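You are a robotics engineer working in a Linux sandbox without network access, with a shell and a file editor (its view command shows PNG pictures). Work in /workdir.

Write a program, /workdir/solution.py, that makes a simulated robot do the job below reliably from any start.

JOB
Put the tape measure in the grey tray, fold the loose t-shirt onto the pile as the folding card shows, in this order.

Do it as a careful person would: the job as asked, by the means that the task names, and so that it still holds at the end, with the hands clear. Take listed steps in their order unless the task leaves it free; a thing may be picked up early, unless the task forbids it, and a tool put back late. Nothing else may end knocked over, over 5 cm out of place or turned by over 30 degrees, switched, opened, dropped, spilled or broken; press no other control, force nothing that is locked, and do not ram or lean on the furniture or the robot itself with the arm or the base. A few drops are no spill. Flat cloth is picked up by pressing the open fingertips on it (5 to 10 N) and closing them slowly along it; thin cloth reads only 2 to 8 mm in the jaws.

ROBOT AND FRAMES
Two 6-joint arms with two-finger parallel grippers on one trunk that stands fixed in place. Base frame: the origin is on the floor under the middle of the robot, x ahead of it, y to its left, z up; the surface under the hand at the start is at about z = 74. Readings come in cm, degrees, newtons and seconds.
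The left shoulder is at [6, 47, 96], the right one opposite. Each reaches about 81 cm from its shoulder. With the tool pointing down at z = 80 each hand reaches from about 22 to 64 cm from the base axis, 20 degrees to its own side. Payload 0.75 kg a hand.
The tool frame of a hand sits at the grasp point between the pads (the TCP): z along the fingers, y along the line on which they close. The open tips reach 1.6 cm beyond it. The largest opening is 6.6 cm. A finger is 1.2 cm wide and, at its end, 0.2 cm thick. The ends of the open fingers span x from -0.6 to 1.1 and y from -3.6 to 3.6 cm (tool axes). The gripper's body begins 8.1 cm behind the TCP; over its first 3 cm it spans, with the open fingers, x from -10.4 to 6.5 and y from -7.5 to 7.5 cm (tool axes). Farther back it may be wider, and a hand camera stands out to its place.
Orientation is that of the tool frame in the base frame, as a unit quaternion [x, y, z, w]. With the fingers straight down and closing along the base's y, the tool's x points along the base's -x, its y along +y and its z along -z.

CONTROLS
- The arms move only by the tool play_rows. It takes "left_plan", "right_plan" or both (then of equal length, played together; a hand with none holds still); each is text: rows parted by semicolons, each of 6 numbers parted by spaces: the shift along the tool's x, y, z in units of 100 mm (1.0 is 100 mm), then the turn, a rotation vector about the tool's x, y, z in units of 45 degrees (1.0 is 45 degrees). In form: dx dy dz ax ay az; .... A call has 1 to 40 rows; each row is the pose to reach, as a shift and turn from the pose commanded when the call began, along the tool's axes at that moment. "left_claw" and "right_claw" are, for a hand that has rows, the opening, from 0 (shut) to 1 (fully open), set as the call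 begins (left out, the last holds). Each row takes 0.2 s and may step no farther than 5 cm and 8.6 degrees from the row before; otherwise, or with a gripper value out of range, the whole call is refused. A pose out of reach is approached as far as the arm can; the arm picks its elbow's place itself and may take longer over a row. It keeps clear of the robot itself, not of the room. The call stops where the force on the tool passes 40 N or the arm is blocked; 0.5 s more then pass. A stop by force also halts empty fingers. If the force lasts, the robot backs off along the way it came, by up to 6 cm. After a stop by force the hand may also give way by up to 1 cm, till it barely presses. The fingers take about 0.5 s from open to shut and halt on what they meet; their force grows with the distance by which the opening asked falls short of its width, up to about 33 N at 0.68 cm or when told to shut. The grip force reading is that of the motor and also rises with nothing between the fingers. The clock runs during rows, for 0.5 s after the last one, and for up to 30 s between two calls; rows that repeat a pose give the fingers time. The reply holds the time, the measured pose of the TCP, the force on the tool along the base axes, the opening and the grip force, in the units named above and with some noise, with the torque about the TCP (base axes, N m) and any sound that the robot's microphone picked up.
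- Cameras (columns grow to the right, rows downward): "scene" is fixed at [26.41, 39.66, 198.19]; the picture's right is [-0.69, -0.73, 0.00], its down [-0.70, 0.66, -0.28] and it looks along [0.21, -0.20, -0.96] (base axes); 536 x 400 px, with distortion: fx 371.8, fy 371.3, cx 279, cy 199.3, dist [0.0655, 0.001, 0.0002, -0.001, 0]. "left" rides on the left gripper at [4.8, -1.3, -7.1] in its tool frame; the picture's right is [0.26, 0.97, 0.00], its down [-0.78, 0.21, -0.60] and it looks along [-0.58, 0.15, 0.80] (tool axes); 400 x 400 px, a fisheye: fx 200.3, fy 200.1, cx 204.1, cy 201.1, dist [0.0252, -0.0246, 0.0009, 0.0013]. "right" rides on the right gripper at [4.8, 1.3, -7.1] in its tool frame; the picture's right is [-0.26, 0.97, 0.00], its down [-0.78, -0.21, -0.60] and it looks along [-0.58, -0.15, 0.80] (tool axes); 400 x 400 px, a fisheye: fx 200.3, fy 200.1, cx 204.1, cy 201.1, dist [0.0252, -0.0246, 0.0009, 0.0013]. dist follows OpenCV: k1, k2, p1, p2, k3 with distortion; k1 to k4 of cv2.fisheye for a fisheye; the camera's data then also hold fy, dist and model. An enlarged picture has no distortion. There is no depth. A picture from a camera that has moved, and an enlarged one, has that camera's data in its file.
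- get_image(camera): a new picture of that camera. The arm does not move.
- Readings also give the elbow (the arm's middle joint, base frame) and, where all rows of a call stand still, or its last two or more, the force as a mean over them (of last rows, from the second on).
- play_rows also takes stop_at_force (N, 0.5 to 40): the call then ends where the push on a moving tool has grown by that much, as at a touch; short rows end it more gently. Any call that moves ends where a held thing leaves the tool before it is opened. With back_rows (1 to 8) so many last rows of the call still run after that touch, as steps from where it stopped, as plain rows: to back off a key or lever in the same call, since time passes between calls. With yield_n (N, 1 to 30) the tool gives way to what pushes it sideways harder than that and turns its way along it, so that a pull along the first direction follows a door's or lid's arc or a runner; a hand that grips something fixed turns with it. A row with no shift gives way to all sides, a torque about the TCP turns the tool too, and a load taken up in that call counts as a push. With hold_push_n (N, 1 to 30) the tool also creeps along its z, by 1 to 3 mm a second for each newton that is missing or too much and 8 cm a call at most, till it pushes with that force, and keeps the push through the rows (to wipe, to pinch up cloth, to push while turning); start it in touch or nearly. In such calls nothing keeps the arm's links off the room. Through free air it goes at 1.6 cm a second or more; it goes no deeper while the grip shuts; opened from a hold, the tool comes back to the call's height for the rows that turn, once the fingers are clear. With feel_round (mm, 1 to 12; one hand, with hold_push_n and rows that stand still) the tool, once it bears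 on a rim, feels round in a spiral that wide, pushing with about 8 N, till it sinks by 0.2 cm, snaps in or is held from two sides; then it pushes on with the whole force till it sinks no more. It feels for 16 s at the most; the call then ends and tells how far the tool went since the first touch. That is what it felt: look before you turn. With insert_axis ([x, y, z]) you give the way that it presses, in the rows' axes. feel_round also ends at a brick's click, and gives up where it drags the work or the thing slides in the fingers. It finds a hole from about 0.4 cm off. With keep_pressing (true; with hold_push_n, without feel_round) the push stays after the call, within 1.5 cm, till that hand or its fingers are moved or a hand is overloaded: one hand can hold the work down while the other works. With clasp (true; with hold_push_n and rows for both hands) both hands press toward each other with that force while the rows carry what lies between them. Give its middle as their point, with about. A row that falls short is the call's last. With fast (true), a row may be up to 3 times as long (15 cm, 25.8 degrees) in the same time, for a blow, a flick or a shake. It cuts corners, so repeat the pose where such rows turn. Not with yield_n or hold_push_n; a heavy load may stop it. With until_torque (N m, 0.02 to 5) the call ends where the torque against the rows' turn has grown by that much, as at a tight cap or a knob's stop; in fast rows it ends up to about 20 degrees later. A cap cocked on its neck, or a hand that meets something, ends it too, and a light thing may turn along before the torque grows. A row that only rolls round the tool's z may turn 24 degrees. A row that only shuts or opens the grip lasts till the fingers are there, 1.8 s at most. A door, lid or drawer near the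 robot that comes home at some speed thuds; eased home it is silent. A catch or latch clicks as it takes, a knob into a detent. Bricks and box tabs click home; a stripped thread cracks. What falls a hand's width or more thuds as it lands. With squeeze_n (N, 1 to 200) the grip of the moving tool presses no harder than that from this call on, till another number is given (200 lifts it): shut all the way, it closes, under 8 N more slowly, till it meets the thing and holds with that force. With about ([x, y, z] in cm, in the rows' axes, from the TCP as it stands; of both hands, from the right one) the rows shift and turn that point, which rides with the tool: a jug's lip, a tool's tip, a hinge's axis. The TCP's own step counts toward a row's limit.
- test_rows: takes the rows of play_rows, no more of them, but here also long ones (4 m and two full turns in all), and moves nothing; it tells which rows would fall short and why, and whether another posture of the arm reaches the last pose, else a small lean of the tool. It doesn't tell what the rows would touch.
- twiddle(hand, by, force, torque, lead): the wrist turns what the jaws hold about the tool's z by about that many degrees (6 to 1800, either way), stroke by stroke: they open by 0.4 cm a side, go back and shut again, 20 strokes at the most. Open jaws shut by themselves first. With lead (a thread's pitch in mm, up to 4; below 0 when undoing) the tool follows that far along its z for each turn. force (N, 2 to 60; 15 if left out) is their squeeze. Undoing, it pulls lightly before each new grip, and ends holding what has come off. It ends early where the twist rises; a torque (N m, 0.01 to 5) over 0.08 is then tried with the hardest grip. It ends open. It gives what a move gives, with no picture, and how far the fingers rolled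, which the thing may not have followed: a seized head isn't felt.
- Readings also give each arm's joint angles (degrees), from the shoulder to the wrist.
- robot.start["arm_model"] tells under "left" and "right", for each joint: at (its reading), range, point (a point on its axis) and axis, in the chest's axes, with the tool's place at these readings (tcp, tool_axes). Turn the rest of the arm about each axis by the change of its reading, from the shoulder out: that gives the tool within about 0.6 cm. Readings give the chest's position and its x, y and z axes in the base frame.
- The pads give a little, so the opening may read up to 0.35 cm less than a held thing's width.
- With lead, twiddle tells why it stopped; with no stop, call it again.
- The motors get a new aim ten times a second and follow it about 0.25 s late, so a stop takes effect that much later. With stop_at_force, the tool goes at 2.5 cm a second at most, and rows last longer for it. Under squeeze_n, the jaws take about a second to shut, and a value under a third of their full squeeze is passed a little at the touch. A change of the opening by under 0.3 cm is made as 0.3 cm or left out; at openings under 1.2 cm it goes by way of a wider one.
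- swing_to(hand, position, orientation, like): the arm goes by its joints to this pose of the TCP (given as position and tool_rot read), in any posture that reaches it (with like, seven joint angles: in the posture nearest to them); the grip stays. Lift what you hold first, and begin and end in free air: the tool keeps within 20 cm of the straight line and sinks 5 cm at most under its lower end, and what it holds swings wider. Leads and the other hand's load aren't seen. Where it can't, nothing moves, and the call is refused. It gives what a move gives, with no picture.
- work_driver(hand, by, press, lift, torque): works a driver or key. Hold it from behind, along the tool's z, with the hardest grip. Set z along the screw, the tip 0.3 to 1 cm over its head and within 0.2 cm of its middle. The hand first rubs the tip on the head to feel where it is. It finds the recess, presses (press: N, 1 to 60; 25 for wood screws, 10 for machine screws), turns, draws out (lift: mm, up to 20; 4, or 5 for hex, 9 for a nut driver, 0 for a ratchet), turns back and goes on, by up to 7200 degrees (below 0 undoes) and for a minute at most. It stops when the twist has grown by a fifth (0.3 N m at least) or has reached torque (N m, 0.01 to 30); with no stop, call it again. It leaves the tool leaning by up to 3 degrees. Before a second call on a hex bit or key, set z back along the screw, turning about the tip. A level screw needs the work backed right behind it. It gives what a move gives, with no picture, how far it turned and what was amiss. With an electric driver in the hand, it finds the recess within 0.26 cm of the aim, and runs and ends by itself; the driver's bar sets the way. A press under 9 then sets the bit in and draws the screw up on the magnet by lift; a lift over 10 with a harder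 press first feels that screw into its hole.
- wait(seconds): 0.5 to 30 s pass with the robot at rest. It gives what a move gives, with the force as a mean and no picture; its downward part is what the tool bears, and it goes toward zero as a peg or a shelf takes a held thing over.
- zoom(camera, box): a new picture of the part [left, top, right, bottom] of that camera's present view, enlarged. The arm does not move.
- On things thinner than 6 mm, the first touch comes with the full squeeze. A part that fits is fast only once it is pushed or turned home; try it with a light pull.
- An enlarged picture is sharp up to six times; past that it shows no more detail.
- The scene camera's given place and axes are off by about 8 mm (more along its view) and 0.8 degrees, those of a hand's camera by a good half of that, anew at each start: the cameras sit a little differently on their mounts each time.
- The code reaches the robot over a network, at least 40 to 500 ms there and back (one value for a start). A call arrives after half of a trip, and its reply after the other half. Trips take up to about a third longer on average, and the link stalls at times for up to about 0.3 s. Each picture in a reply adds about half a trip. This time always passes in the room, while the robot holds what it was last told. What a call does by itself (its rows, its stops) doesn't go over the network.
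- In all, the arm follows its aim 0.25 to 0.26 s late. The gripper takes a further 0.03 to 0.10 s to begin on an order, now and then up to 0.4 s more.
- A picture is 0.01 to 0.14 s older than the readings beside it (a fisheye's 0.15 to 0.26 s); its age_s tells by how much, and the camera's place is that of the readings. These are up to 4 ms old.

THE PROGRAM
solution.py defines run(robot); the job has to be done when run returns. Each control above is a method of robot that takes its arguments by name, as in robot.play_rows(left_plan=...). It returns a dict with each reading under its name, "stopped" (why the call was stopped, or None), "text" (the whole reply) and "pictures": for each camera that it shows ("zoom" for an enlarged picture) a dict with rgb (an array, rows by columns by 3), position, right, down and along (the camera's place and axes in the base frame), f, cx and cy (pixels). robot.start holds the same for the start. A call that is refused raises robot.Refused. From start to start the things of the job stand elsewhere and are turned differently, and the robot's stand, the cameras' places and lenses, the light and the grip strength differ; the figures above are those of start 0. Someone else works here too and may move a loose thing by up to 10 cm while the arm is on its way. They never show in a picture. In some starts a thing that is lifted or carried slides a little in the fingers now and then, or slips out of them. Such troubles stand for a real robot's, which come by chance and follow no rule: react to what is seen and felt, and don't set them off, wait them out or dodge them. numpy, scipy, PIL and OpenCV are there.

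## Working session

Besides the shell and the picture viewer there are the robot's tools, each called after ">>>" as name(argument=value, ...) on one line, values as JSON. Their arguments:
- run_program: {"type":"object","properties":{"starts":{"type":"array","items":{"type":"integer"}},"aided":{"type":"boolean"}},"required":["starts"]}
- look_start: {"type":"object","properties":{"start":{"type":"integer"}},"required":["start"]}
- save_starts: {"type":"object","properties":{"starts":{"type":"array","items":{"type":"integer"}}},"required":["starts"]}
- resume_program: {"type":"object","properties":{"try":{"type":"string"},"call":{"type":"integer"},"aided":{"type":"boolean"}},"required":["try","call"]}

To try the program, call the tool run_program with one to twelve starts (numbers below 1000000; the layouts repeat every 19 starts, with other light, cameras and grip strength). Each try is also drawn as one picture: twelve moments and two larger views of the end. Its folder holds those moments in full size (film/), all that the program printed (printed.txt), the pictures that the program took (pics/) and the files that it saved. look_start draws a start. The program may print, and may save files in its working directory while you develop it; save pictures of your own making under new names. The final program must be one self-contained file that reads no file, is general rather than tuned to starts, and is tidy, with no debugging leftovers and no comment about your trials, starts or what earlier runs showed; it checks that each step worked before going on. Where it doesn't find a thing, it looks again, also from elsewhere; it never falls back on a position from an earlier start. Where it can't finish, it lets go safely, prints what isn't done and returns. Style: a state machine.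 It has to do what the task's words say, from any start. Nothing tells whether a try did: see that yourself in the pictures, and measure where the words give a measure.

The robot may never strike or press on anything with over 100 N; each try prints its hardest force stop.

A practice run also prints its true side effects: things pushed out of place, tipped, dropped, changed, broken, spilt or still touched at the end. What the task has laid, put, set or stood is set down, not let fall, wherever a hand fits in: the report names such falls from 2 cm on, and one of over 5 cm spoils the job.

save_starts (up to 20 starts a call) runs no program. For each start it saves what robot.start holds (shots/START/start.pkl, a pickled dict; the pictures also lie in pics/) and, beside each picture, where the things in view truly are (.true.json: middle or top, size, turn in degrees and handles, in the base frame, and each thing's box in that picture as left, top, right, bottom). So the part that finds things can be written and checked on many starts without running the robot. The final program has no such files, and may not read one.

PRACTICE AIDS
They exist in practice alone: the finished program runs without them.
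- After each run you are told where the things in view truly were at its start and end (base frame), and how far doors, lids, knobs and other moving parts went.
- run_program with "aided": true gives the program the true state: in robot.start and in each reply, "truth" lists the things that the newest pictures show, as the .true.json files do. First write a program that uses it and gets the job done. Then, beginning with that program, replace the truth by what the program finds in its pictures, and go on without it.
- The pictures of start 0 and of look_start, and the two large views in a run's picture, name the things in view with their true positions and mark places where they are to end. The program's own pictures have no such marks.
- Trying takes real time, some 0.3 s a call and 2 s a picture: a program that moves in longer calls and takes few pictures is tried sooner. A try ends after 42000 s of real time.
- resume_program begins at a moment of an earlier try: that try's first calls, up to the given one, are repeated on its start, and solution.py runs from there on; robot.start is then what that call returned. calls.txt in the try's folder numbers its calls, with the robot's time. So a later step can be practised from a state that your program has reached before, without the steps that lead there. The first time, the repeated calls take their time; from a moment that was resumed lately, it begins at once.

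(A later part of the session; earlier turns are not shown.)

```bash
cd /workdir && cat src/c_vision.py
```

```text
# ------------------------------------------------------------------ vision

def project(camera, points):
    """Pixel positions of points in a picture."""
    x, y, z = np.moveaxis((np.asarray(points, float) - camera["position"]) @ camera_axes(camera).T, -1, 0)
    k = camera.get("dist")
    if camera.get("model") == "fisheye":
        radius = np.hypot(x, y) + 1e-9
        angle = np.arctan2(radius, z)
        scale = angle * np.polyval([k[3], k[2], k[1], k[0], 1], angle ** 2) / radius
        u, v = x * scale, y * scale
    else:
        u, v = x / z, y / z
        if k is not None:
            r2 = u * u + v * v
            scale = np.polyval([k[4], k[1], k[0], 1], r2)
            u, v = (u * scale + 2 * k[2] * u * v + k[3] * (r2 + 2 * u * u),
                    v * scale + k[2] * (r2 + 2 * v * v) + 2 * k[3] * u * v)
    return np.stack([camera["cx"] + camera["f"] * u,
                     camera["cy"] + camera.get("fy", camera["f"]) * v], -1)


def remounted(camera, error):
    """The camera, shifted by error[:3] and turned by error[3:]."""
    rotation = Rotation.from_rotvec(error[3:], degrees=True)
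    axes = {axis: rotation.apply(camera[axis]) for axis in ("right", "down", "along")}
    return {**camera, **axes, "position": camera["position"] + error[:3]}


def camera_axes(camera):
    return np.array([camera[axis] for axis in ("right", "down", "along")], float)


def colours(rgb):
    """Blueness, yellowness and brightness of each pixel."""
    red, green, blue = np.moveaxis(cv2.GaussianBlur(rgb.astype(np.float32), (0, 0), 0.7), 2, 0)
    total = red + green + blue
    return ((blue - red) / (total + 30), (np.minimum(red, 1.3 * green) - blue) / (total + 30),
            total / 3)


def disc(radius):
    return cv2.getStructuringElement(cv2.MORPH_ELLIPSE, (2 * radius + 1,) * 2).astype(bool)


class Plan:
    """A picture laid out as seen from straight above, true for things at height z."""

    CORNER, SIZE, PER_CM = vec(14, -52), (72, 128), 4

    def __init__(self, picture, z):
        cells = np.stack(np.meshgrid(*(np.arange(n * self.PER_CM) for n in self.SIZE), indexing="ij"), -1)
        self.places = self.CORNER + cells / self.PER_CM
        points = np.dstack([self.places, np.full(cells.shape[:2], z)])
        pixels, rays = project(picture, points), points - picture["position"]
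        rows, columns = picture["rgb"].shape[:2]
        seen = ((pixels > 1) & (pixels < (columns - 2, rows - 2))).all(2)
        seen &= rays @ picture["along"] > 0.45 * np.linalg.norm(rays, axis=2)
        self.rgb = cv2.remap(picture["rgb"], pixels.astype(np.float32), None, cv2.INTER_LINEAR)
        blue, yellow, light = colours(self.rgb)
        table_light = np.percentile(light[seen], 70) if seen.any() else 0
        self.yellow = seen & (yellow > 0.17)
        self.cloth = ndimage.binary_opening(seen & (blue > 0.1), disc(1))
        self.grey = seen & (light < 0.62 * table_light) & ~self.cloth & ~self.yellow
        self.hidden = ~seen | ndimage.binary_opening(self.grey & (light < 0.4 * table_light), disc(3))

    def mask(self, polygon):
        corners = np.round((polygon - self.CORNER)[:, ::-1] * self.PER_CM).astype(np.int32)
        return cv2.fillPoly(np.zeros(self.cloth.shape, np.uint8), [corners], 1) > 0

    def patches(self, mask, least, most):
        """The filled connected parts of a mask with an area in that range, largest first."""
        labels, count = ndimage.label(ndimage.binary_fill_holes(mask))
        areas = np.bincount(labels.ravel())[1:] / self.PER_CM ** 2
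        return [labels == 1 + i for i in np.argsort(-areas) if least < areas[i] < most]

    def edge(self, patch, unknown=False):
        """The points of a patch's outline that are in plain view."""
        rim = ndimage.binary_dilation(patch) & ~ndimage.binary_erosion(patch)
        return self.places[rim & ~ndimage.binary_dilation(self.hidden | unknown, disc(3))][::3]

    def box(self, patch):
        """The smallest rectangle round a patch: frame (along its length), length, width."""
        centre, (a, b), angle = cv2.minAreaRect(self.places[patch].astype(np.float32))
        return Frame(centre, angle if a >= b else angle + 90), max(a, b), min(a, b)


def find_tape(picture):
    plan = Plan(picture, TABLE + TAPE_HEIGHT / 2)
    for patch in plan.patches(ndimage.binary_opening(plan.yellow, disc(1)), 7, 36):
        hull = cv2.convexHull(plan.places[patch].astype(np.float32))[:, 0]
        patch = ndimage.binary_opening(plan.mask(hull), disc(6))
        if patch.any():
            frame, length, width = plan.box(patch)
            if width > 0.72 * TAPE_WIDTH and length < 1.5 * TAPE_WIDTH:
                return frame.origin
    return None


def find_tray(picture):
    plan = Plan(picture, TABLE + TRAY_HEIGHT / 2)
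    for patch in plan.patches(ndimage.binary_closing(plan.grey, disc(1)), 70, 170):
        patch = ndimage.binary_opening(patch, disc(4))
        if patch.any():
            frame, length, width = plan.box(patch)
            if abs(vec(length, width) - TRAY_SIZE - 0.8).max() < 2.0:
                return frame
    return None


def shirt_edge(plan, shirt, within):
    """The edge points of cloth near the outline of the spread shirt."""
    points = plan.edge(sum(plan.patches(plan.cloth, 20, 3000), np.zeros(plan.cloth.shape)) > 0)
    return points[distance_to_outline(points, shirt.polygon(whole_shirt())) < within]


def find_spread_shirt(picture):
    """The frame of the spread shirt: at the middle of the hem, heading for the collar."""
    plan = Plan(picture, FLAT_CLOTH)
    cloth = sum(plan.patches(plan.cloth, 150, 3000), np.zeros(plan.cloth.shape)) > 0
    votes = np.where(cloth, 1, np.where(plan.hidden, 0, -1)).astype(np.float32)
    votes = np.pad(votes[::plan.PER_CM, ::plan.PER_CM], 32)
    best = None
    for heading in range(-180, 180, 10):
        frame = Frame(vec(32, 32, 0) - toward(heading) * SHIRT_LENGTH / 2, heading)
        corners = np.round(frame.polygon(whole_shirt())[:, ::-1]).astype(np.int32)
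        inside = cv2.fillPoly(np.zeros((65, 65), np.uint8), [corners], 1) > 0
        pattern = 2.0 * inside - ndimage.binary_dilation(inside, disc(3))
        scores = cv2.matchTemplate(votes, pattern.astype(np.float32), cv2.TM_CCORR)
        cell = np.unravel_index(scores.argmax(), scores.shape)
        if best is None or scores.max() > best[0]:
            best = scores.max(), Frame(frame.origin[:2] - 32 + cell + plan.CORNER, heading)
    points = shirt_edge(plan, best[1], 4)
    if len(points) < 200:
        return None
    frame, _, misfit = fit_outline(points, whole_shirt, best[1])
    return frame if misfit < 3.0 else None


def find_block(picture, level, least, most, leave_out=(), near=None):
    """A patch of cloth whose outline lies that high over the table: its frame and edge points."""
    plan = Plan(picture, TABLE + level)
    others = sum((plan.mask(polygon) for polygon in leave_out), np.zeros(plan.cloth.shape)) > 0
    others = ndimage.binary_dilation(others, disc(3))
    solid = ndimage.binary_opening(ndimage.binary_fill_holes(plan.cloth) & ~others, disc(3))
    patches = plan.patches(solid, least, most)
    if near is not None:
        patches.sort(key=lambda patch: np.linalg.norm(plan.places[patch].mean(0) - near[:2]))
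    if not patches:
        return None
    frame, length, width = plan.box(patches[0])
    points = plan.edge(patches[0], others)
    if len(points) < 0.55 * (length + width) * 2 * plan.PER_CM * 2 / 3:
        return None
    return fit_outline(points, rectangle, frame, (length, width))[0], points


class Cloth(Frame):
    """The shirt in one of its forms: where it lies, its outline shape(*sizes) and how high that runs."""

    def __init__(self, frame, shape, sizes, level, edge=None):
        super().__init__(frame.origin, frame.heading)
        self.shape, self.sizes, self.level, self.edge = shape, vec(*sizes), level, edge

    def outline(self):
        return self.polygon(self.shape(*self.sizes))

    def moved(self, frame):
        return Cloth(frame, self.shape, self.sizes, self.level)

    def found_in(self, picture, leave_out):
        """The shirt as the picture shows it, if it lies about here and has this form."""
        block = find_block(picture, self.level, 250, 2000, leave_out, self.outline().mean(0))
        if block is None:
            return None
        frame, sizes, misfit = fit_outline(block[1], self.shape, self, self.sizes)
        if misfit > 2.4 or (abs(sizes - self.sizes) > 4.5).any():
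            return None
        edge = completed(frame.local(block[1]), np.array(self.shape(*sizes)))
        return Cloth(frame, self.shape, sizes, self.level, edge)


def find_shoulder(picture, pile, side):
    """How far aside of the pile's middle line the top shirt reaches near its collar, seen from behind."""
    aside, height = np.meshgrid(np.arange(4, 13, 0.1), PILE_HEIGHT + np.arange(0.6, 4, 0.1))
    points = pile.point(8, 0) + side * aside[..., None] * pile.axes[1] + height[..., None] * UP
    view = cv2.remap(picture["rgb"], project(picture, points).astype(np.float32), None, cv2.INTER_LINEAR)
    cloth = ndimage.binary_opening(colours(view)[0] > 0.1, disc(2))
    return aside[cloth].max() if cloth.any() else None


def area(x0, x1, y0, y1):
    """Points spread over a part of the table."""
    return np.array([(x, y, TABLE + 1) for x in np.linspace(x0, x1, 9) for y in np.linspace(y0, y1, 9)])


def around(point, reach):
    return area(point[0] - reach, point[0] + reach, point[1] - reach, point[1] + reach)


class Eye:
    """The cameras, and keeping the arms out of the scene camera's way."""

    # Resting places, as (outward heading, distance) from each shoulder.
    RESTS = [(-50, 32), (0, 27), (25, 27), (50, 27), (75, 27), (20, 46), (35, 44)]

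    def __init__(self, arms):
        self.arms = arms
        self.camera = arms.robot.start["pictures"]["scene"]
        self.place = np.array(self.camera["position"], float)
        self.latest = self.camera
        self.mount_error = {name: np.zeros(6) for name in ("scene",) + HANDS}

    def shot(self, hand):
        """A picture of a hand's camera and the arm's reading beside it."""
        return self.arms.call("get_image", camera=hand)["pictures"][hand], self.arms.reading(hand)

    def placed(self, name, picture, reading=None):
        """The picture with its camera's true place and axes."""
        error = self.mount_error[name]
        if name == "scene":
            return remounted(picture, error)
        (tip, tool, q), position = reading, np.asarray(picture["position"])
        shift, rotation = self.arms.error(name, q)
        place = tip + shift + rotation.apply(position - tip + tool.apply(error[:3]))
        rotation = rotation * Rotation.from_rotvec(tool.apply(error[3:]), degrees=True)
        return remounted(picture, np.r_[place - position, rotation.as_rotvec(degrees=True)])

    def from_hand(self, hand):
        self.arms.stay([hand])
        return self.placed(hand, *self.shot(hand))

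    def zoom(self, points):
        pixels = project(self.placed("scene", self.camera), points)
        size = self.camera["rgb"].shape[1::-1]
        box = np.clip([pixels.min(0) - 4, pixels.max(0) + 4], 0, size).astype(int)
        self.latest = self.arms.call("zoom", camera="scene", box=box.ravel().tolist())["pictures"]["zoom"]
        return self.placed("scene", self.latest)

    def rest(self, hand, points, choice=0):
        """The resting pose that hides least of the points (or the next best one)."""
        ranking = []
        for heading, distance in self.RESTS:
            heading *= SIDE[hand]
            pose = self.arms.shoulder[hand] + toward(heading) * distance, pointing(heading)
            q = self.arms.angles(hand, *pose)
            covered = np.clip(1 - self.arms.sight_gap(hand, q, self.place, points) / 3, 0, 2).sum()
            ranking.append((covered + abs(q - self.arms.joints(hand))[:3].sum() / 200, pose))
        return sorted(ranking, key=lambda entry: entry[0])[choice][1]

    def step_aside(self, points, hands=HANDS, choice=0):
        goals = {h: self.rest(h, points, choice) for h in hands}
        goals = {h: pose for h, pose in goals.items() if np.linalg.norm(pose[0] - self.arms.tip(h)) > 3}
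        if goals:
            self.arms.travel(goals)

    def find(self, what, finder, points):
        """What finder makes of a clear view of the points; tries other and wider views too."""
        for choice in range(3):
            self.step_aside(points, choice=choice)
            middle = points.mean(0)
            found = finder(self.zoom(middle + (points - middle) * (1.1 + 0.3 * choice)))
            if found is not None:
                return found
        raise GiveUp(f"{what} was not found")

    def calibrate(self, shirt, shots):
        """Fit the errors of the arms and the cameras so that all shots show one and the same shirt.

        A shot is (camera's name, picture, arm's reading). Returns the worst shot's misfit.
        """
        likely = np.r_[3, 3, 3, [0.8] * 6, [0.9, 0.4, 0.5, 3, 1.3, 3, 0.5, 0.5, 0.25, *[0.4] * 6] * 2]

        def adopt(x):
            self.mount_error["scene"] = x[3:9]
            for h, part in zip(HANDS, x[9:].reshape(2, -1)):
                self.arms.joint_error[h], self.arms.offset[h], self.mount_error[h] = np.split(part, [6, 9])
            return Frame(shirt.origin[:2] + x[:2], shirt.heading + x[2])

        def rays(shot, frame, within):
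            picture = self.placed(*shot)
            points = shirt_edge(Plan(picture, FLAT_CLOTH), frame, within)
            offsets = np.c_[points, np.full(len(points), FLAT_CLOTH)] - picture["position"]
            offsets = offsets[-offsets[:, 2] > 0.4 * np.linalg.norm(offsets, axis=1)]
            return offsets[::1 + len(offsets) // 150] @ camera_axes(picture).T

        def misses(x):
            outline, result = adopt(x).polygon(whole_shirt()), []
            for shot, own_rays in zip(shots, all_rays):
                picture = self.placed(*shot)
                place, ways = picture["position"], own_rays @ camera_axes(picture)
                points = place[:2] + ways[:, :2] / ways[:, 2:] * (FLAT_CLOTH - place[2])
                result.append(distance_to_outline(points, outline))
            return result

        x = np.zeros(len(likely))
        for within, scale in ((7, 2.0), (3, 0.7), (1.5, 0.25)):
            frame = adopt(x)
            all_rays = [rays(shot, frame, within) for shot in shots]
            x = least_squares(lambda x: np.r_[soften(np.concatenate(misses(x)), scale), x / likely],
                              x, x_scale=likely, max_nfev=8).x
        return max(np.median(miss) if len(miss) > 30 else np.inf for miss in misses(x))
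```

```bash
cd /workdir && sed -n 1,290p src/d_job.py
```

```text
# --------------------------------------------------------------------- job

class Job:
    """The state machine: each state does one step and returns the next state."""

    # The hands' poses over the shirt's middle for calibrating: ahead, aside, heading, slope, roll.
    VIEWS = [(-10, 12, 0, 0, 0), (-4, 14, -120, 0, 0), (-3, 12, -90, 45, -90), (-3, 12, -80, 45, 90)]
    # The right hand's places and headings for looking at the tape measure and the tray.
    SURVEYS = [((40, -22, 107), 0), ((38, -14, 104), 40), ((44, -30, 104), -15)]

    # The strip is narrower at the hem than at the shoulders, so that the hem stays hidden in the end.
    STRIP_WIDTHS = 13.3, 18.3
    STRIP_PLACE = Frame(vec(64.3, -0.5), 180)
    # Cloth that the near side's fold takes up, at the sleeve and at the hem.
    SLACK = {"left": 2.4, "right": 1.9}
    SLEEVE_TURN, SLEEVE_SHIFT = -44, 0.0
    # The hem is drawn wider by so much a side, and laid so far short of the neck.
    HEM_SPREAD, HEM_SHORT = 1.3, 0.5
    # The hands take the packet's fold so far inside its corners, and lean apart by so much.
    PACKET_INSET, LEAN = 3.5, 28

    def __init__(self, robot):
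        self.arms = Arms(robot)
        self.eye = Eye(self.arms)
        self.tries = Counter()
        self.undone = {"tape": "the tape measure is not in the tray",
                       "shirt": "the t-shirt does not lie neatly folded on the pile"}
        self.tape = self.tray = None
        self.pile = self.home = None  # where the pile is, and where it belongs
        self.shirt = self.expected = None  # the shirt as last seen, and as the last step should have left it
        self.aim = self.grip_aside = self.approach = None  # for laying the packet on the pile

    def run(self):
        state = self.calibrate
        while state is not None:
            try:
                state = self.enter(state)
            except (GiveUp, self.arms.robot.Refused) as reason:
                print(f"Stopped in {state.__name__}: {reason}")
                state = None if self.tries["set_down"] > 1 else self.set_down
        print("Not done: " + "; ".join(self.undone.values()) if self.undone else "Done.")

    def enter(self, state):
        self.tries[state.__name__] += 1
        if self.tries[state.__name__] > 6 and state != self.inspect_shirt:
            raise GiveUp("it keeps failing")
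        return state()

    # ---- handling cloth

    def holding(self, hands=HANDS, least=0.07):
        return all(least < self.arms.opening(h) < 2.0 for h in hands)

    def hover(self, poses, opening, clearance=0.8):
        """Bring the open hands down from above to just short of their poses."""
        arms = self.arms
        arms.travel({h: (tip + UP * 7, tool) for h, (tip, tool) in poses.items()}, opening=opening)
        for height, step in ((clearance + 1.5, 3.0), (clearance, 1.0)):
            arms.play({h: [(tip + UP * height, tool)] for h, (tip, tool) in poses.items()}, step=step)

    def press(self, hands, **push):
        """Press the fingertips down; a jolt may end that early, so it is tried twice."""
        return self.arms.stay(hands, 6, **push) or self.arms.stay(hands, 6, **push)

    def astride(self, hand, edge, inward, opening, bite, tilt, roll=90, lean=0):
        """A pose with one fingertip bite inside the cloth's edge and the other outside, lower by tilt."""
        tip = edge + toward(inward) * (bite - opening / 2) + UP * np.sin(np.radians(tilt)) * opening / 2
        return self.arms.level(hand, tip, inward, tilt, roll, lean)

    def pinch(self, poses, openings, least):
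        """Press the open fingertips on the cloth and close them along it; a hand that gets too little tries again."""
        arms = self.arms
        for attempt in range(3):
            self.hover(poses, [openings[h] for h in poses])
            push = dict(hold_push_n=7, insert_axis=arms.downward(poses))
            if self.press(poses, **push):
                self.note("pressed")
                arms.stay(poses, opening=0, **push) or arms.stay(poses, opening=0)
            self.note("closed")
            poses = {h: pose for h, pose in poses.items() if not self.holding([h], least)}
            if not poses:
                return True
            arms.stay(poses, opening=[openings[h] for h in poses])
            arms.shift({h: UP * 8 for h in poses}, step=3.0)
        return False

    def scoop(self, edges, headings, rolls, slope=45, opening=3.0, depth=3.0):
        """Slide one finger of each hand so deep under an edge, along its heading, and close."""
        arms, starts, ends = self.arms, {}, {}
        for h, edge in edges.items():
            tool = pointing(headings[h], slope, rolls[h])
            finger = tool.apply([0, opening / 2 + 0.1, 0])
            middle = edge + finger * np.sign(finger[2])
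            ends[h], tool = arms.reaching(h, middle + toward(headings[h]) * depth, tool)
            starts[h] = middle - toward(headings[h]) * 1.8, tool
        self.hover(starts, opening, 0.4)
        return (self.press(edges, hold_push_n=5)
                and arms.play({h: [(at(end, arms.tip(h)[2]), arms.rotation(h))] for h, end in ends.items()},
                              step=1.0, hold_push_n=5)
                and arms.stay(edges, opening=0) and self.holding())

    def let_go(self, outward, opening=1.8, distance=4.5, rise=2.0):
        """Open a little, draw the fingers out along those headings and lift the hands."""
        arms = self.arms
        arms.stay(outward, opening=opening)
        arms.move({h: [(arms.tip(h) + toward(heading) * distance + UP * height, arms.rotation(h))
                       for height in (rise, 9)] for h, heading in outward.items()}, step=3.0)

    def put_back(self, poses, state):
        """Take what the hands hold back to where they gripped it, and let it go."""
        self.arms.move({h: [(tip + UP * 0.8, tool)] for h, (tip, tool) in poses.items()}, step=2.0)
        self.arms.stay(poses, opening=4.0)
        self.arms.shift({h: UP * 8 for h in poses}, step=3.0)
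        return state

    def slide(self, start, goal, spots, height, push, opening=5.0, detour=0.0):
        """Press on spots of a thing that lies in the frame start and slide it to goal; returns where it got."""
        arms, pivot = self.arms, np.mean(list(spots.values()), 0)
        swing = wrap(goal.heading - start.heading)
        shares = np.linspace(0, 1, 4 + int(abs(swing) / 10))
        frames = []
        for u in shares:
            middle = start.point(*pivot) * (1 - u) + goal.point(*pivot) * u + detour * np.sin(np.pi * u)
            heading = start.heading + swing * u
            frames.append(Frame(middle - Frame(UP, heading).point(*pivot), heading))
        ways = {}
        for h, spot in spots.items():
            reaches = np.array([frame.point(*spot) - arms.shoulder[h] for frame in frames])
            strain = np.clip(np.linalg.norm(reaches[:, :2], axis=1) - 56, 0.01, None)
            across = heading_of(reaches.T) + 90 - swing * shares
            closing = np.average(across, weights=strain) + swing * shares
            ways[h] = [arms.level(h, frame.point(*spot, height), c) for frame, c in zip(frames, closing)]
        self.hover({h: way[0] for h, way in ways.items()}, opening)
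        if self.press(spots, hold_push_n=push):
            arms.play({h: [(at(tip, arms.tip(h)[2]), tool) for tip, tool in way[1:]] for h, way in ways.items()},
                      step=1.7, swing=6, hold_push_n=push)
        self.note("slid")
        reached = min(frames, key=lambda frame: sum(np.linalg.norm(frame.point(*spot) - at(arms.tip(h), TABLE))
                                                    for h, spot in spots.items()))
        arms.shift({h: UP * 8 for h in spots}, step=3.0)
        return reached

    def rolling(self, tips, headings, slope, motion):
        """For each hand, the roll to grip with and the sense that turns the cloth over toward motion."""
        senses = {h: np.sign(toward(headings[h]) @ toward(motion + 90)) for h in HANDS}
        return {h: self.arms.first_roll(h, tips[h], headings[h], slope, senses[h]) for h in HANDS}, senses

    def carry(self, ways, step=3.0, exactly=False):
        """Take both hands through their poses; a second move makes up for the joints' lag."""
        arms = self.arms
        ways = {h: arms.unwound(h, [arms.reaching(h, *pose) for pose in ways[h]]) for h in HANDS}
        if not arms.play(ways, step=step, swing=12, fast=True):
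            gaps = sum(np.linalg.norm([tip - arms.tip(h) for tip, _ in ways[h]], axis=1) for h in HANDS)
            if not arms.play({h: way[gaps.argmin():] for h, way in ways.items()}, step=2.0):
                raise GiveUp("the hands are held up")
        if exactly:
            arms.play({h: way[-1:] for h, way in ways.items()}, step=1.5)

    def pile_outline(self):
        return self.pile.polygon(rectangle(PILE_LENGTH + 2, PILE_WIDTH + 1.5))

    # ---- getting ready

    def calibrate(self):
        """Look at the spread shirt with every camera, to learn how cameras and arms are off."""
        self.see_spread_shirt()
        shots = [("scene", self.eye.latest, None)]
        middle = self.shirt.point(SHIRT_LENGTH / 2, 0, 14)
        for ahead, aside, heading, slope, roll in self.VIEWS:
            self.arms.travel({h: (middle + vec(ahead, side * aside, 0), pointing(side * heading, slope, side * roll))
                              for h, side in SIDE.items()})
            self.arms.stay(HANDS)
            shots += [(h, *self.eye.shot(h)) for h in HANDS]
        misfit = self.eye.calibrate(self.shirt, shots)
        self.note("calibrated", misfit)
        return self.take_tape if misfit < 0.45 else self.calibrate

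    # ---- the tape measure

    def see_tape_and_tray(self):
        tape = tray = None
        for tip, heading in self.SURVEYS:
            self.arms.travel({"right": (vec(*tip), pointing(heading))}, opening=OPEN)
            picture = self.eye.from_hand("right")
            tape, tray = find_tape(picture) if tape is None else tape, tray or find_tray(picture)
            if tape is not None and tray:
                break
        corner = area(22, 66, -46, 2)
        self.tape = self.eye.find("the tape measure", find_tape, corner) if tape is None else tape
        self.tray = tray or self.eye.find("the tray", find_tray, corner)

    def tape_is_in_tray(self):
        self.see_tape_and_tray()
        return (abs(self.tray.local(self.tape)) < (vec(*TRAY_SIZE) - TAPE_WIDTH) / 2 + 0.4).all()

    def take_tape(self):
        arms = self.arms
        if self.tape_is_in_tray():
            del self.undone["tape"]
            return self.spread_face_down
        tool = pointing(wrap(2 * (heading_of(self.tray.origin - self.tape) - 40)) / 2 + 40)
        self.hover({"right": arms.reaching("right", self.tape + UP * 2, tool)}, OPEN)
        near = find_tape(self.eye.from_hand("right"))
        self.note("near", near, self.tape)
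        if near is None or np.linalg.norm(near - self.tape) > 1.5:
            return self.back_off(self.take_tape)
        arms.move({"right": [(near + UP * 0.6, tool)]}, step=0.8, stop_at_force=12)
        if arms.tip("right")[2] > TABLE + 1.5:
            return self.back_off(self.take_tape)
        arms.stay(["right"], opening=0)
        if not self.has_tape():
            return self.back_off(self.take_tape)
        return self.put_tape

    def has_tape(self):
        return abs(self.arms.opening("right") - TAPE_WIDTH) < 0.6

    def back_off(self, state):
        self.arms.stay(["right"], opening=OPEN)
        self.arms.shift({"right": UP * 9})
        return state

    def put_tape(self):
        """Carry the tape just above the tray's rim and set it down inside."""
        arms = self.arms
        grip, tool = arms.tip("right"), arms.rotation("right")
        heading = heading_of(tool.apply([-1, 0, 0]))
        turned = pointing(heading + wrap(2 * (self.tray.heading + 90 - heading)) / 2)
        carry, floor = grip[2] + TRAY_HEIGHT + 1.3, grip[2] + TRAY_FLOOR
        arms.move({"right": [(at(grip, carry), tool)]}, step=1.5)
        arms.move({"right": [(at(grip, carry), tool), (at(self.tray.origin, carry), turned)]}, step=2.5)
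        self.note("carried")
        if not self.has_tape():
            return self.back_off(self.take_tape)
        arms.move({"right": [(at(self.tray.origin, carry - 0.9), turned)]}, step=1.0)
        arms.move({"right": [(at(self.tray.origin, floor), turned)]}, step=0.8, stop_at_force=10)
        self.note("lowered", floor)
        if arms.tip("right")[2] > floor + 1.0 and self.has_tape():
            arms.move({"right": [(at(self.tray.origin, carry), turned), (at(grip, carry), tool)]}, step=2.5)
            arms.move({"right": [(grip, tool)]}, step=1.0)
        arms.stay(["right"], opening=TAPE_WIDTH + 1.0)
        arms.shift({"right": UP * 9})
        return self.take_tape

    # ---- the shirt

    def see_spread_shirt(self):
        def finder(picture):
            shirt = find_spread_shirt(picture)
            pile = shirt and find_block(picture, PILE_LEVEL, 300, 700, [shirt.polygon(whole_shirt())])
            return pile and (Cloth(shirt, whole_shirt, (), 0.3), Frame(pile[0].origin, wrap(4 * pile[0].heading) / 4))

        self.shirt, self.pile = self.eye.find("the shirt or the pile", finder, area(22, 74, -18, 62))

    def see_shirt(self, guess):
        (x0, y0), (x1, y1) = guess.outline().min(0) - 4, guess.outline().max(0) + 4
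        self.shirt = self.eye.find("the shirt, lying as it should,",
                                   lambda picture: guess.found_in(picture, [self.pile_outline()]), area(x0, x1, y0, y1))
        self.note("seen", self.shirt.origin, self.shirt.heading, self.shirt.sizes)

    def inspect_shirt(self):
        """See whether the last step has worked; the shirt's form and place decide the next one."""
        try:
            self.see_shirt(self.expected)
        except GiveUp:
            self.see_shirt(self.shirt)
        shirt = self.shirt
        if shirt.shape is whole_shirt:
            return self.spread_face_down
        if shirt.shape is one_side_in:
            return self.fold_near_side
        if shirt.shape is strip:
            placed = shirt.is_near(self.STRIP_PLACE, 1.8 + 0.3 * self.tries["swing_strip"], 12)
            return self.fold_hem if placed else self.swing_strip
        placed = shirt.is_near(self.packet_place(), 1.8 + 0.3 * self.tries["shift_packet"], 10)
        return self.fetch_pile if placed else self.shift_packet

    def tray_edge(self):
        return self.tray.polygon(rectangle(*TRAY_SIZE))[:, 1].max()

    def lane(self):
        """Where the shirt's middle goes when it lies crosswise between the tray and the pile."""
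        pile = self.pile.polygon(rectangle(PILE_LENGTH, PILE_WIDTH))[:, 1].min()
        return min(max(6.6, self.tray_edge() + 28), pile - 25)

    def packet_place(self):
        return Frame(vec(34, max(self.tray_edge() + 13, -7.5)), 180)

    def spread_face_down(self):
```

```bash
cd /workdir && sed -n 291,560p src/d_job.py; cat src/e_run.py; cat dev/hooks.py
```

```text
        """Lift the shirt by the line of its first side fold and lay it crosswise, face down with that side in."""
        arms = self.arms
        self.see_spread_shirt()
        shirt, at_hem, at_top = self.shirt, self.STRIP_WIDTHS[0] / 2 + 2.3, self.STRIP_WIDTHS[1] / 2 - 0.1
        poses = {"left": arms.level("left", shirt.point(shoulder_line(at_top) - 1.8, at_top), shirt.heading + 90),
                 "right": self.astride("right", shirt.point(0, at_hem), shirt.heading + 8, OPEN, 5.5, 5, -90)}
        if not self.pinch(poses, {"left": 4.0, "right": OPEN}, 0.205):
            return self.put_back(poses, self.spread_face_down)
        self.note("pinched")
        left, right = arms.tip("left"), arms.tip("right")
        arms.shift({"left": UP * 4, "right": UP * 7 + toward(shirt.heading) * 5}, step=3.0)
        if not self.holding():
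            return self.put_back(poses, self.spread_face_down)
        span, y = np.linalg.norm(left - right), self.lane()

        def carry(*stations, step):
            self.carry({h: [(at(place + toward(heading) * SIDE[h] * span / 2, TABLE + height),
                             pointing(heading) if h == "left" else pointing(heading, slope, -90))
                            for place, height, heading, slope in stations] for h in HANDS}, step)

        carry(((left + right) / 2 + vec(-3, -4, 0), 17, shirt.heading + 6, 20), (vec(38, y + 4, 0), 33, 40, 30),
              (vec(28, y, 0), 39, 78, 35), (vec(20.5, y, 0), 39, 90, 35), step=4.5)
        carry(*[(vec(x, y, 0), height, 90, 35) for x, height in
                ((21, 31), (31, 29.5), (41, 22), (55, 10), (59, 4.5), (63, 2.5))], step=3.2)
        self.note("laid")
        self.let_go({"left": 60, "right": -90}, 2.0, 3.0, 3.0)
        self.expected = Cloth(Frame(vec(58, y - 21.5), 92), one_side_in, vec(*self.STRIP_WIDTHS) / 2, 0.6)
        return self.inspect_shirt

    def fold_near_side(self):
        """Fold the other side in, by its cuff and its corner of the hem."""
        shirt = self.expected = self.shirt

        def corner(outward):
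            reach = shirt.edge @ outward
            return shirt.edge[reach > reach.max() - 0.3].mean(0)

        opening, slants = 4.5, {"left": 0, "right": 40}
        headings = {"left": shirt.heading - 158, "right": shirt.heading}
        edges = {"left": shirt.point(*corner((0.25, 0.97)) + (1.5, -2.4)),
                 "right": shirt.point(*corner((-0.7, 0.7)) + (0, -0.4))}
        rolls, senses = self.rolling(edges, headings, 40, shirt.heading - 90)
        poses = {h: self.astride(h, edges[h], headings[h] - slants[h], opening, bite, tilt, rolls[h])
                 for h, bite, tilt in (("left", 2.4, 2), ("right", 3.0, 4))}
        if not self.pinch(poses, dict.fromkeys(HANDS, opening), 0.15):
            return self.put_back(poses, self.inspect_shirt)
        grips, inward = {h: shirt.local(poses[h][0]) for h in HANDS}, {"left": 0.5, "right": 3.0}
        self.note("pinched", grips)
        self.carry({h: [(shirt.point(*grips[h] - (0, inward[h] * share), height),
                         pointing(headings[h], slope, rolls[h] + senses[h] * slants[h]))
                        for share, height, slope in ((0.35, 3.5, 15), (1, 5, 40))] for h in HANDS}, step=2.0)
        if not self.holding():
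            return self.put_back(poses, self.inspect_shirt)
        ways, turns, shifts = {h: [] for h in HANDS}, {"left": self.SLEEVE_TURN, "right": 0}, {"left": self.SLEEVE_SHIFT, "right": 0}
        for h, (s, t) in grips.items():
            width, beyond = (np.interp(s, (0, SHIRT_LENGTH), ends) for ends in (self.STRIP_WIDTHS, shirt.sizes))
            crease = np.clip(width - beyond, width / 2 - 1.2, width / 2 + 1.2) + self.SLACK[h]
            radius = t - crease
            for u in np.arange(2, 9) / 8:
                height = max(0.75 * radius * np.sin(np.pi * u), 5.0 - 2.6 * u)
                reach = min(crease + radius * np.cos(np.pi * u), t - inward[h])
                heading = headings[h] + u * turns[h]
                ways[h].append((shirt.point(s + u * shifts[h], reach, height),
                                pointing(heading, 40, rolls[h] + senses[h] * (slants[h] + (172 - slants[h]) * u))))
        self.carry(ways)
        self.note("folded")
        self.let_go({h: headings[h] + turns[h] + 180 for h in HANDS})
        self.expected = Cloth(shirt, strip, (*self.STRIP_WIDTHS, SHIRT_LENGTH - 1.5), 1.1)
        return self.inspect_shirt

    def swing_strip(self):
        """Turn the strip so that it lies between the hands with the collar nearest."""
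        spots, detour = {"left": (29, -4.5), "right": (10, 3.5)}, vec(0, self.lane() - 3.6, 0)
        if self.shirt.is_near(self.STRIP_PLACE, 10, 45):
            detour *= 0
        self.expected = self.shirt.moved(self.slide(self.shirt, self.STRIP_PLACE, spots, 0.8, 4, detour=detour))
        return self.inspect_shirt

    def fold_hem(self):
        """Take the hem by its corners and fold it up to the collar."""
        arms = self.arms
        shirt = self.expected = self.shirt
        edges = {h: shirt.point(3.5, -SIDE[h] * crossing(shirt.edge, (3.5, 0), -90 * SIDE[h])) for h in HANDS}
        headings = {h: shirt.heading - 180 - 70 * SIDE[h] for h in HANDS}
        rolls, senses = self.rolling(edges, headings, 45, shirt.heading)
        gripped = self.scoop(edges, headings, rolls)
        self.note("scooped")
        grips = {h: shirt.local(arms.tip(h)) + (0, -SIDE[h] * self.HEM_SPREAD) for h in HANDS}
        if gripped:
            arms.move({h: [(shirt.point(*grips[h], 4), arms.rotation(h))] for h in HANDS}, step=2.0)
        if not (gripped and self.holding()):
            arms.move({h: [(shirt.point(*grips[h], 2), arms.rotation(h))] for h in HANDS}, step=2.0)
            self.let_go({h: headings[h] + 180 for h in HANDS}, 3.0)
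            return self.inspect_shirt
        length, ways = shirt.sizes[2], {h: [] for h in HANDS}
        for h, (s, t) in grips.items():
            way = length - self.HEM_SHORT - 2 * s
            for share, height, slope, roll in ((0.13, 7.5, 48, 25), (0.3, 13, 56, 55), (0.5, 16, 60, 90),
                                               (0.72, 14.5, 58, 120), (0.89, 9.5, 52, 152), (1, 4.2, 48, 178)):
                heading = headings[h] - SIDE[h] * 40 * share
                ways[h].append((shirt.point(s + way * share, t, height),
                                pointing(heading, slope, rolls[h] + senses[h] * roll)))
        self.carry(ways, exactly=True)
        self.note("folded")
        self.let_go({h: shirt.heading - 110 * SIDE[h] for h in HANDS})
        self.expected = Cloth(Frame(shirt.point(length - 10.4, 0), shirt.heading), packet, (20.5, 18.0), 1.6)
        return self.inspect_shirt

    def shift_packet(self):
        """Slide the folded shirt aside, to make room for the pile."""
        reached = self.slide(self.shirt, self.packet_place(), {"right": (-4, 0)}, 1.2, 5, OPEN)
        self.expected = self.shirt.moved(reached)
        return self.inspect_shirt

    # ---- the pile

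    def see_pile(self, level, leave_out=()):
        """Look for the pile near where it was left."""
        near = self.pile.origin
        frame, points = self.eye.find(
            "the pile", lambda picture: find_block(picture, level, 300, 900, leave_out, near), around(near, 19))
        heading = self.pile.heading + wrap(4 * (frame.heading - self.pile.heading)) / 4
        self.pile, size, _ = fit_outline(points, packet, Frame(frame.origin, heading), (21.5, 19))
        self.note("pile", self.pile.origin, self.pile.heading, size)

    def fetch_pile(self):
        """Slide the pile next to the folded shirt, where both hands reach it."""
        beside = self.shirt.polygon(packet(21.5, 19.5))
        self.see_pile(PILE_LEVEL, [beside])
        self.home = self.home or self.pile
        goal = Frame(vec(41.5, beside[:, 1].max() + 14), -15)
        if self.pile.is_near(goal, 1.6 + 0.2 * self.tries["fetch_pile"], 10):
            return self.lift_packet
        self.undone["pile"] = "the pile is not back in its place"
        self.pile = self.slide(self.pile, goal, {"left": (1, 0)}, PILE_HEIGHT, 9, OPEN)
        return self.fetch_pile

    def carry_packet(self, stations, step, exactly=False):
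        """Take the packet's fold through stations: (frame, s, height, the hands' slope)."""
        self.carry({h: [self.arms.level(h, frame.point(s, -SIDE[h] * self.grip_aside, height), frame.heading,
                                        slope, -90 * SIDE[h], -self.LEAN)
                        for frame, s, height, slope in stations] for h in HANDS}, step, exactly)

    def lift_packet(self):
        """Take the folded shirt by its fold; hanging from there, it can be laid down the other way up."""
        self.see_shirt(self.shirt)
        shirt = self.expected = self.shirt
        sides = [crossing(shirt.edge, (3 - shirt.sizes[0] / 2, 0), heading) for heading in (90, -90)]
        middle, self.grip_aside = (sides[0] - sides[1]) / 2, np.mean(sides) - self.PACKET_INSET
        end = -np.mean([crossing(shirt.edge, (0, middle + side * self.grip_aside), 180) for side in (-1, 1)])
        fold, opening, tilt = Frame(shirt.point(end, middle), shirt.heading), 5.0, 12
        poses = {h: self.astride(h, fold.point(0, -SIDE[h] * self.grip_aside), fold.heading, opening, 3.2, tilt,
                                 -90 * SIDE[h], -self.LEAN) for h in HANDS}
        if not self.pinch(poses, dict.fromkeys(HANDS, opening), 0.25):
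            return self.put_back(poses, self.inspect_shirt)
        self.note("pinched", end, self.grip_aside)
        self.carry_packet([(fold, 2.5, 4, tilt), (fold, 5, 8, tilt / 3)], 2.6)
        if not self.holding():
            return self.put_back(poses, self.inspect_shirt)
        self.approach = [(fold, 9, 16, 0), (fold, 10, PILE_HEIGHT + shirt.sizes[0] + 3.5, 0)]
        self.aim = Frame(self.pile.point(1.9 - shirt.sizes[0] / 2, 0), self.pile.heading + 180)
        return self.lay_packet

    def lay_packet(self):
        """Draw the hanging shirt onto the pile, collar first; if it lies askew, peel it off to lay it anew."""
        length = self.shirt.sizes[0]
        stations = [(self.aim, -(length + 0.6) * back, PILE_HEIGHT + length + 0.5 - (length - 1.7) * down, -26 * max(down, 0))
                    for back, down in ((1, -0.13), (0.97, 0.02), (0.65, 0.17), (0.35, 0.42), (0.12, 0.75), (0, 1))]
        self.carry_packet(self.approach + stations, 5.0, exactly=True)
        self.note("laid")
        shoulders = [find_shoulder(self.eye.placed(h, *self.eye.shot(h)), self.pile, SIDE[h]) for h in HANDS]
        self.note("shoulders", shoulders)
        lies_on_pile = None not in shoulders
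        if lies_on_pile and self.holding() and self.tries["lay_packet"] < 3:
            aside = (shoulders[0] - shoulders[1]) / 2
            if abs(aside) > 0.7:
                drift = -0.5 if self.tries["lay_packet"] == 1 else 0.0
                askew = np.clip(np.degrees((aside + drift) / (length - 2)), -6, 6)
                self.approach, self.aim = stations[-2::-1], Frame(self.aim.origin, self.aim.heading - askew)
                return self.lay_packet
        self.let_go(dict.fromkeys(HANDS, self.aim.heading), 3.0, 3.0, 1.8)
        return self.check_stack if lies_on_pile else self.inspect_shirt

    def check_stack(self):
        """Look straight down on the pile: nothing of the shirt may reach far over its edges."""
        self.eye.step_aside(around(self.pile.origin, 12), ["right"])
        for heading in (self.pile.heading, self.pile.heading - 30):
            self.arms.travel({"left": (self.pile.point(0, 0, 35) - toward(heading), pointing(heading, -40))}, opening=OPEN)
            block = find_block(self.eye.from_hand("left"), PILE_HEIGHT + 1.2, 300, 900, near=self.pile.origin)
            if block is not None:
                beyond = abs(self.pile.local(block[1]) - (PILE_OFFSET, 0)) - vec(PILE_LENGTH, PILE_WIDTH) / 2
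                self.note("beyond", beyond.max(0))
                if beyond.max() < 2.5:
                    del self.undone["shirt"]
                    break
        return self.return_pile

    def return_pile(self):
        self.see_pile(STACK_LEVEL)
        way, swing = self.pile.local(self.home.origin), wrap(self.home.heading - self.pile.heading)
        if np.linalg.norm(way) < 2.2 and abs(swing) < 15:
            self.undone.pop("pile", None)
            return self.finish
        self.push_pile(way, swing)
        return self.return_pile

    def push_pile(self, way, swing):
        """Push the pile by the foot of one side, with open fingers, as far along way as that side allows."""
        arms, start = self.arms, self.pile
        slant = heading_of(way) - swing / 2
        normal = 90 * round(slant / 90)
        depth, breadth = np.roll(vec(PILE_LENGTH, PILE_WIDTH) / 2, round(normal / 90))
        slant, length = np.clip(slant - normal, -28, 28), max(np.linalg.norm(way), abs(swing) / 8)
        offset = -(PILE_DRAG ** 2 * np.radians(swing) / length / np.cos(np.radians(slant))
                   + depth * np.tan(np.radians(slant)))
        spot = Frame(vec(PILE_OFFSET, 0), normal).point(-depth - 0.8, np.clip(offset, 5 - breadth, breadth - 5))
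        way = toward(start.heading + normal + slant + swing / 2) * length

        def pose(share, back=0.0, height=1.2):
            frame = Frame(start.origin + way * share, start.heading + swing * share)
            tip = frame.point(*spot[:2], height) - toward(frame.heading + normal) * back
            tool = pointing(frame.heading + normal, 15, roll)
            return arms.reaching("left", tip, tool, tool.apply([0, 1, 0]))

        roll = 0
        if abs(arms.angles("left", *pose(0.5))[5]) > 130:
            roll = 180

        self.hover({"left": pose(0, 3.2)}, OPEN, 0.0)
        arms.play({"left": [pose(share) for share in np.linspace(0, 1, 5)]}, step=1.7)
        self.note("pushed")
        arms.play({"left": [pose(1, 3), pose(1, 4, 12)]}, step=3.0)
        self.pile = Frame(start.origin + way, start.heading + swing)

    # ---- ending

    def finish(self):
        """Check that the tape measure is still in the tray, and take the hands clear of everything."""
        if not self.tape_is_in_tray():
            self.undone["tape"] = "the tape measure is not in the tray"
        self.eye.step_aside(area(22, 74, -40, 62))

    def set_down(self):
        """The job cannot go on: lower what the hands hold, let go, and see to the pile."""
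        arms = self.arms
        hands = [h for h in HANDS if arms.shut[h]]
        for _ in range(3):
            if hands and max(arms.tip(h)[2] for h in hands) > TABLE + 2.5:
                arms.move({h: [(at(arms.tip(h), TABLE + 1.5), arms.rotation(h))] for h in hands},
                          step=1.0, stop_at_force=12)
        arms.stay(HANDS, opening=OPEN)
        arms.shift({h: UP * max(TABLE + 20 - arms.tip(h)[2], 0) for h in HANDS})
        return self.return_pile if "pile" in self.undone and not self.tries["return_pile"] else None

def run(robot):
    Job(robot).run()

# ---- development hooks
import os, pickle, time, traceback
np.set_printoptions(precision=1, suppress=True, linewidth=200)
START = int(os.getcwd().split('start')[-1].split('_')[0])
LOG = open('log.txt', 'a')
def log(*a): print(*a, file=LOG, flush=True)
def short(x):
    if isinstance(x, dict): return '{' + ' '.join(f'{k[0]}:{short(v)}' for k, v in x.items()) + '}'
    if isinstance(x, (float, np.floating)): return f'{x:.1f}'
    return str(x)
class DevArms(Arms):
    n = 0; truth = None
    def call(self, name, **k):
        r = super().call(name, **k); self.n += 1
        if name in ('zoom', 'get_image'): self.truth = r.get('truth')
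        extra = [l for l in r['text'].split('\n') if l and not l.startswith(('left_', 'right_', 'clock', 'chest', 'left joints', 'right joints', 'head pan', 'stops so far'))] if name in ('play_rows', 'swing_to') else []
        if r.get('stopped') or extra or name == 'swing_to': log(f'  ! #{self.n} {name}', (r.get("stopped") or ' | '.join(extra))[:150], *([f"{h[0]} {self.tip(h)} F{np.round(r[h + '_contact_force']).astype(int)} w{self.opening(h)}" for h in HANDS] if r.get('stopped') else []))
        return r
class DevEye(Eye):
    k = 0; tag = ''
    def zoom(self, points):
        p = super().zoom(points); self.k += 1; name = f'v{self.k:02d}_{self.tag}'
        cv2.imwrite(name + '.png', p['rgb'][:, :, ::-1])
        pickle.dump(dict(pic=p, truth=self.arms.truth, tips={h: self.arms.tip(h) for h in HANDS}, rots={h: self.arms.rotation(h).as_quat() for h in HANDS}, error=self.mount_error['scene']), open(name + '.pkl', 'wb'))
        return p
    def shot(self, hand):
        p, reading = super().shot(hand)
        if self.tag in ('lay_packet', 'check_stack'):
            self.k += 1; pickle.dump(dict(pic=self.placed(hand, p, reading), truth=self.arms.truth, pile=(self.job.pile.origin, self.job.pile.heading)), open(f'h{self.k:02d}_{self.tag}_{hand}.pkl' if self.tag == 'lay_packet' else 'v99_stacked.pkl', 'wb'))
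        return p, reading
def enc(x):
    if isinstance(x, Cloth): return dict(C=(x.origin, x.heading, x.shape.__name__, x.sizes, x.level, x.edge))
    if isinstance(x, Frame): return dict(F=(x.origin, x.heading))
    return type(x)(map(enc, x)) if isinstance(x, (list, tuple)) else x
def dec(x):
    if isinstance(x, dict) and 'F' in x: return Frame(*x['F'])
    if isinstance(x, dict) and 'C' in x: o, h, f, *r = x['C']; return Cloth(Frame(o, h), globals()[f], *r)
    return type(x)(map(dec, x)) if isinstance(x, (list, tuple)) else x
class DevJob(Job):
    SNAP = (); RESUME = RESUME_AT = None; name = ''
    def __init__(self, robot):
        S = self.RESUME and pickle.load(open(self.RESUME, 'rb'))
        if S:
            class R:
                Refused = robot.Refused; start = {**S['start'], **S['state'], **{k: v for k, v in robot.start.items() if k != 'pictures'}}
                def __getattr__(s, k, r=robot): return getattr(r, k)
            robot = R()
        self.first = robot.start
        super().__init__(robot); self.arms = DevArms(robot); self.eye = DevEye(self.arms); self.t0 = time.time(); self.eye.job = self
        if S:
            self.arms.joint_error, self.arms.offset, self.eye.mount_error, self.arms.n, self.arms.shut = S['joint_error'], S['offset'], S['mount_error'], S['n'], S['shut']
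            for k, v in S['job'].items(): setattr(self, k, dec(v))
            self.calibrate = getattr(self, self.RESUME_AT or S['name'])
    def enter(self, state):
        self.name = state.__name__
        if self.name != 'inspect_shirt':
            self.eye.tag = self.name
            log(f'== {self.name} #{self.arms.n} t={self.arms.state["clock"]} real={time.time() - self.t0:.0f}')
        a, e = self.arms, self.eye
        job = {k: enc(v) for k, v in vars(self).items() if k not in ('arms', 'eye', 'first', 't0', 'calibrate')}
        pickle.dump(dict(name=self.name, job=job, shut=a.shut, joint_error=a.joint_error, offset=a.offset, mount_error=e.mount_error, start=self.first, state={k: v for k, v in a.state.items() if k != 'pictures'}, n=a.n), open(f's{a.n:03d}_{self.name}.pkl', 'wb'))
        try: nxt = super().enter(state)
        except (GiveUp, self.arms.robot.Refused) as reason: log('  GIVE UP', reason); raise
        if self.name == 'calibrate': log('  joints', short(self.arms.joint_error))
        return nxt
    def true(self, name):
        T = [t for t in self.arms.truth or [] if t['name'] == name]
        return ' '.join(' '.join(f'{k}={v}' for k, v in t.items() if k in ('centre', 'yaw', 'corners', 'top_z', 'neck', 'lies_open') and not (k == 'yaw' and 'tape' in name)) for t in T).replace(', ', ',')
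    def see_tape_and_tray(self):
        super().see_tape_and_tray(); log('  tape', self.tape[:2], self.true('tape measure'), 'tray', self.tray.origin[:2], round(self.tray.heading), self.true('grey tray'))
    def see_spread_shirt(self):
        super().see_spread_shirt(); log('  shirt', self.shirt.origin[:2], short(self.shirt.heading), 'pile', self.pile.origin[:2], self.true('folded blue t-shirt'), 'lane', self.tray and short(self.lane()))
    def note(self, tag, *args):
        a = self.arms
        if tag == 'seen': return log('  seen', *map(short, args), '|', self.true('blue t-shirt'))
        if tag in ('shoulders', 'beyond'): return log(' ', tag, np.array(args[0], float))
        if tag == 'pile': return log('  pile', *map(short, args), '|', self.true('folded blue t-shirt'), '|', self.true('blue t-shirt') if self.name == 'return_pile' else '')
        log(f'  #{a.n} {tag}', *map(short, args), *[f"| {h[0]} {a.tip(h)} F{np.round(a.state[h + '_contact_force']).astype(int)} w{a.opening(h)}" for h in HANDS])
        if (tag not in ('near', 'calibrated', 'carried', 'lowered', 'pressed', 'slack')) if self.SNAP == 'all' else (self.name, tag) in self.SNAP:
            self.eye.tag = self.name + '-' + tag; m = (a.tip('left') + a.tip('right')) / 2; r = 12 + np.linalg.norm(a.tip('left') - a.tip('right')) / 2
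            self.eye.zoom(np.vstack([around(m, r), around(m, r * .7) + UP * (m[2] - TABLE + 3)])); self.eye.tag = self.name
def run(robot):
    job = make(robot)
    try: job.run()
    except Exception: log(traceback.format_exc()[-900:])
    log('end', job.undone, job.arms.state['clock'], round(time.time() - job.t0))
```

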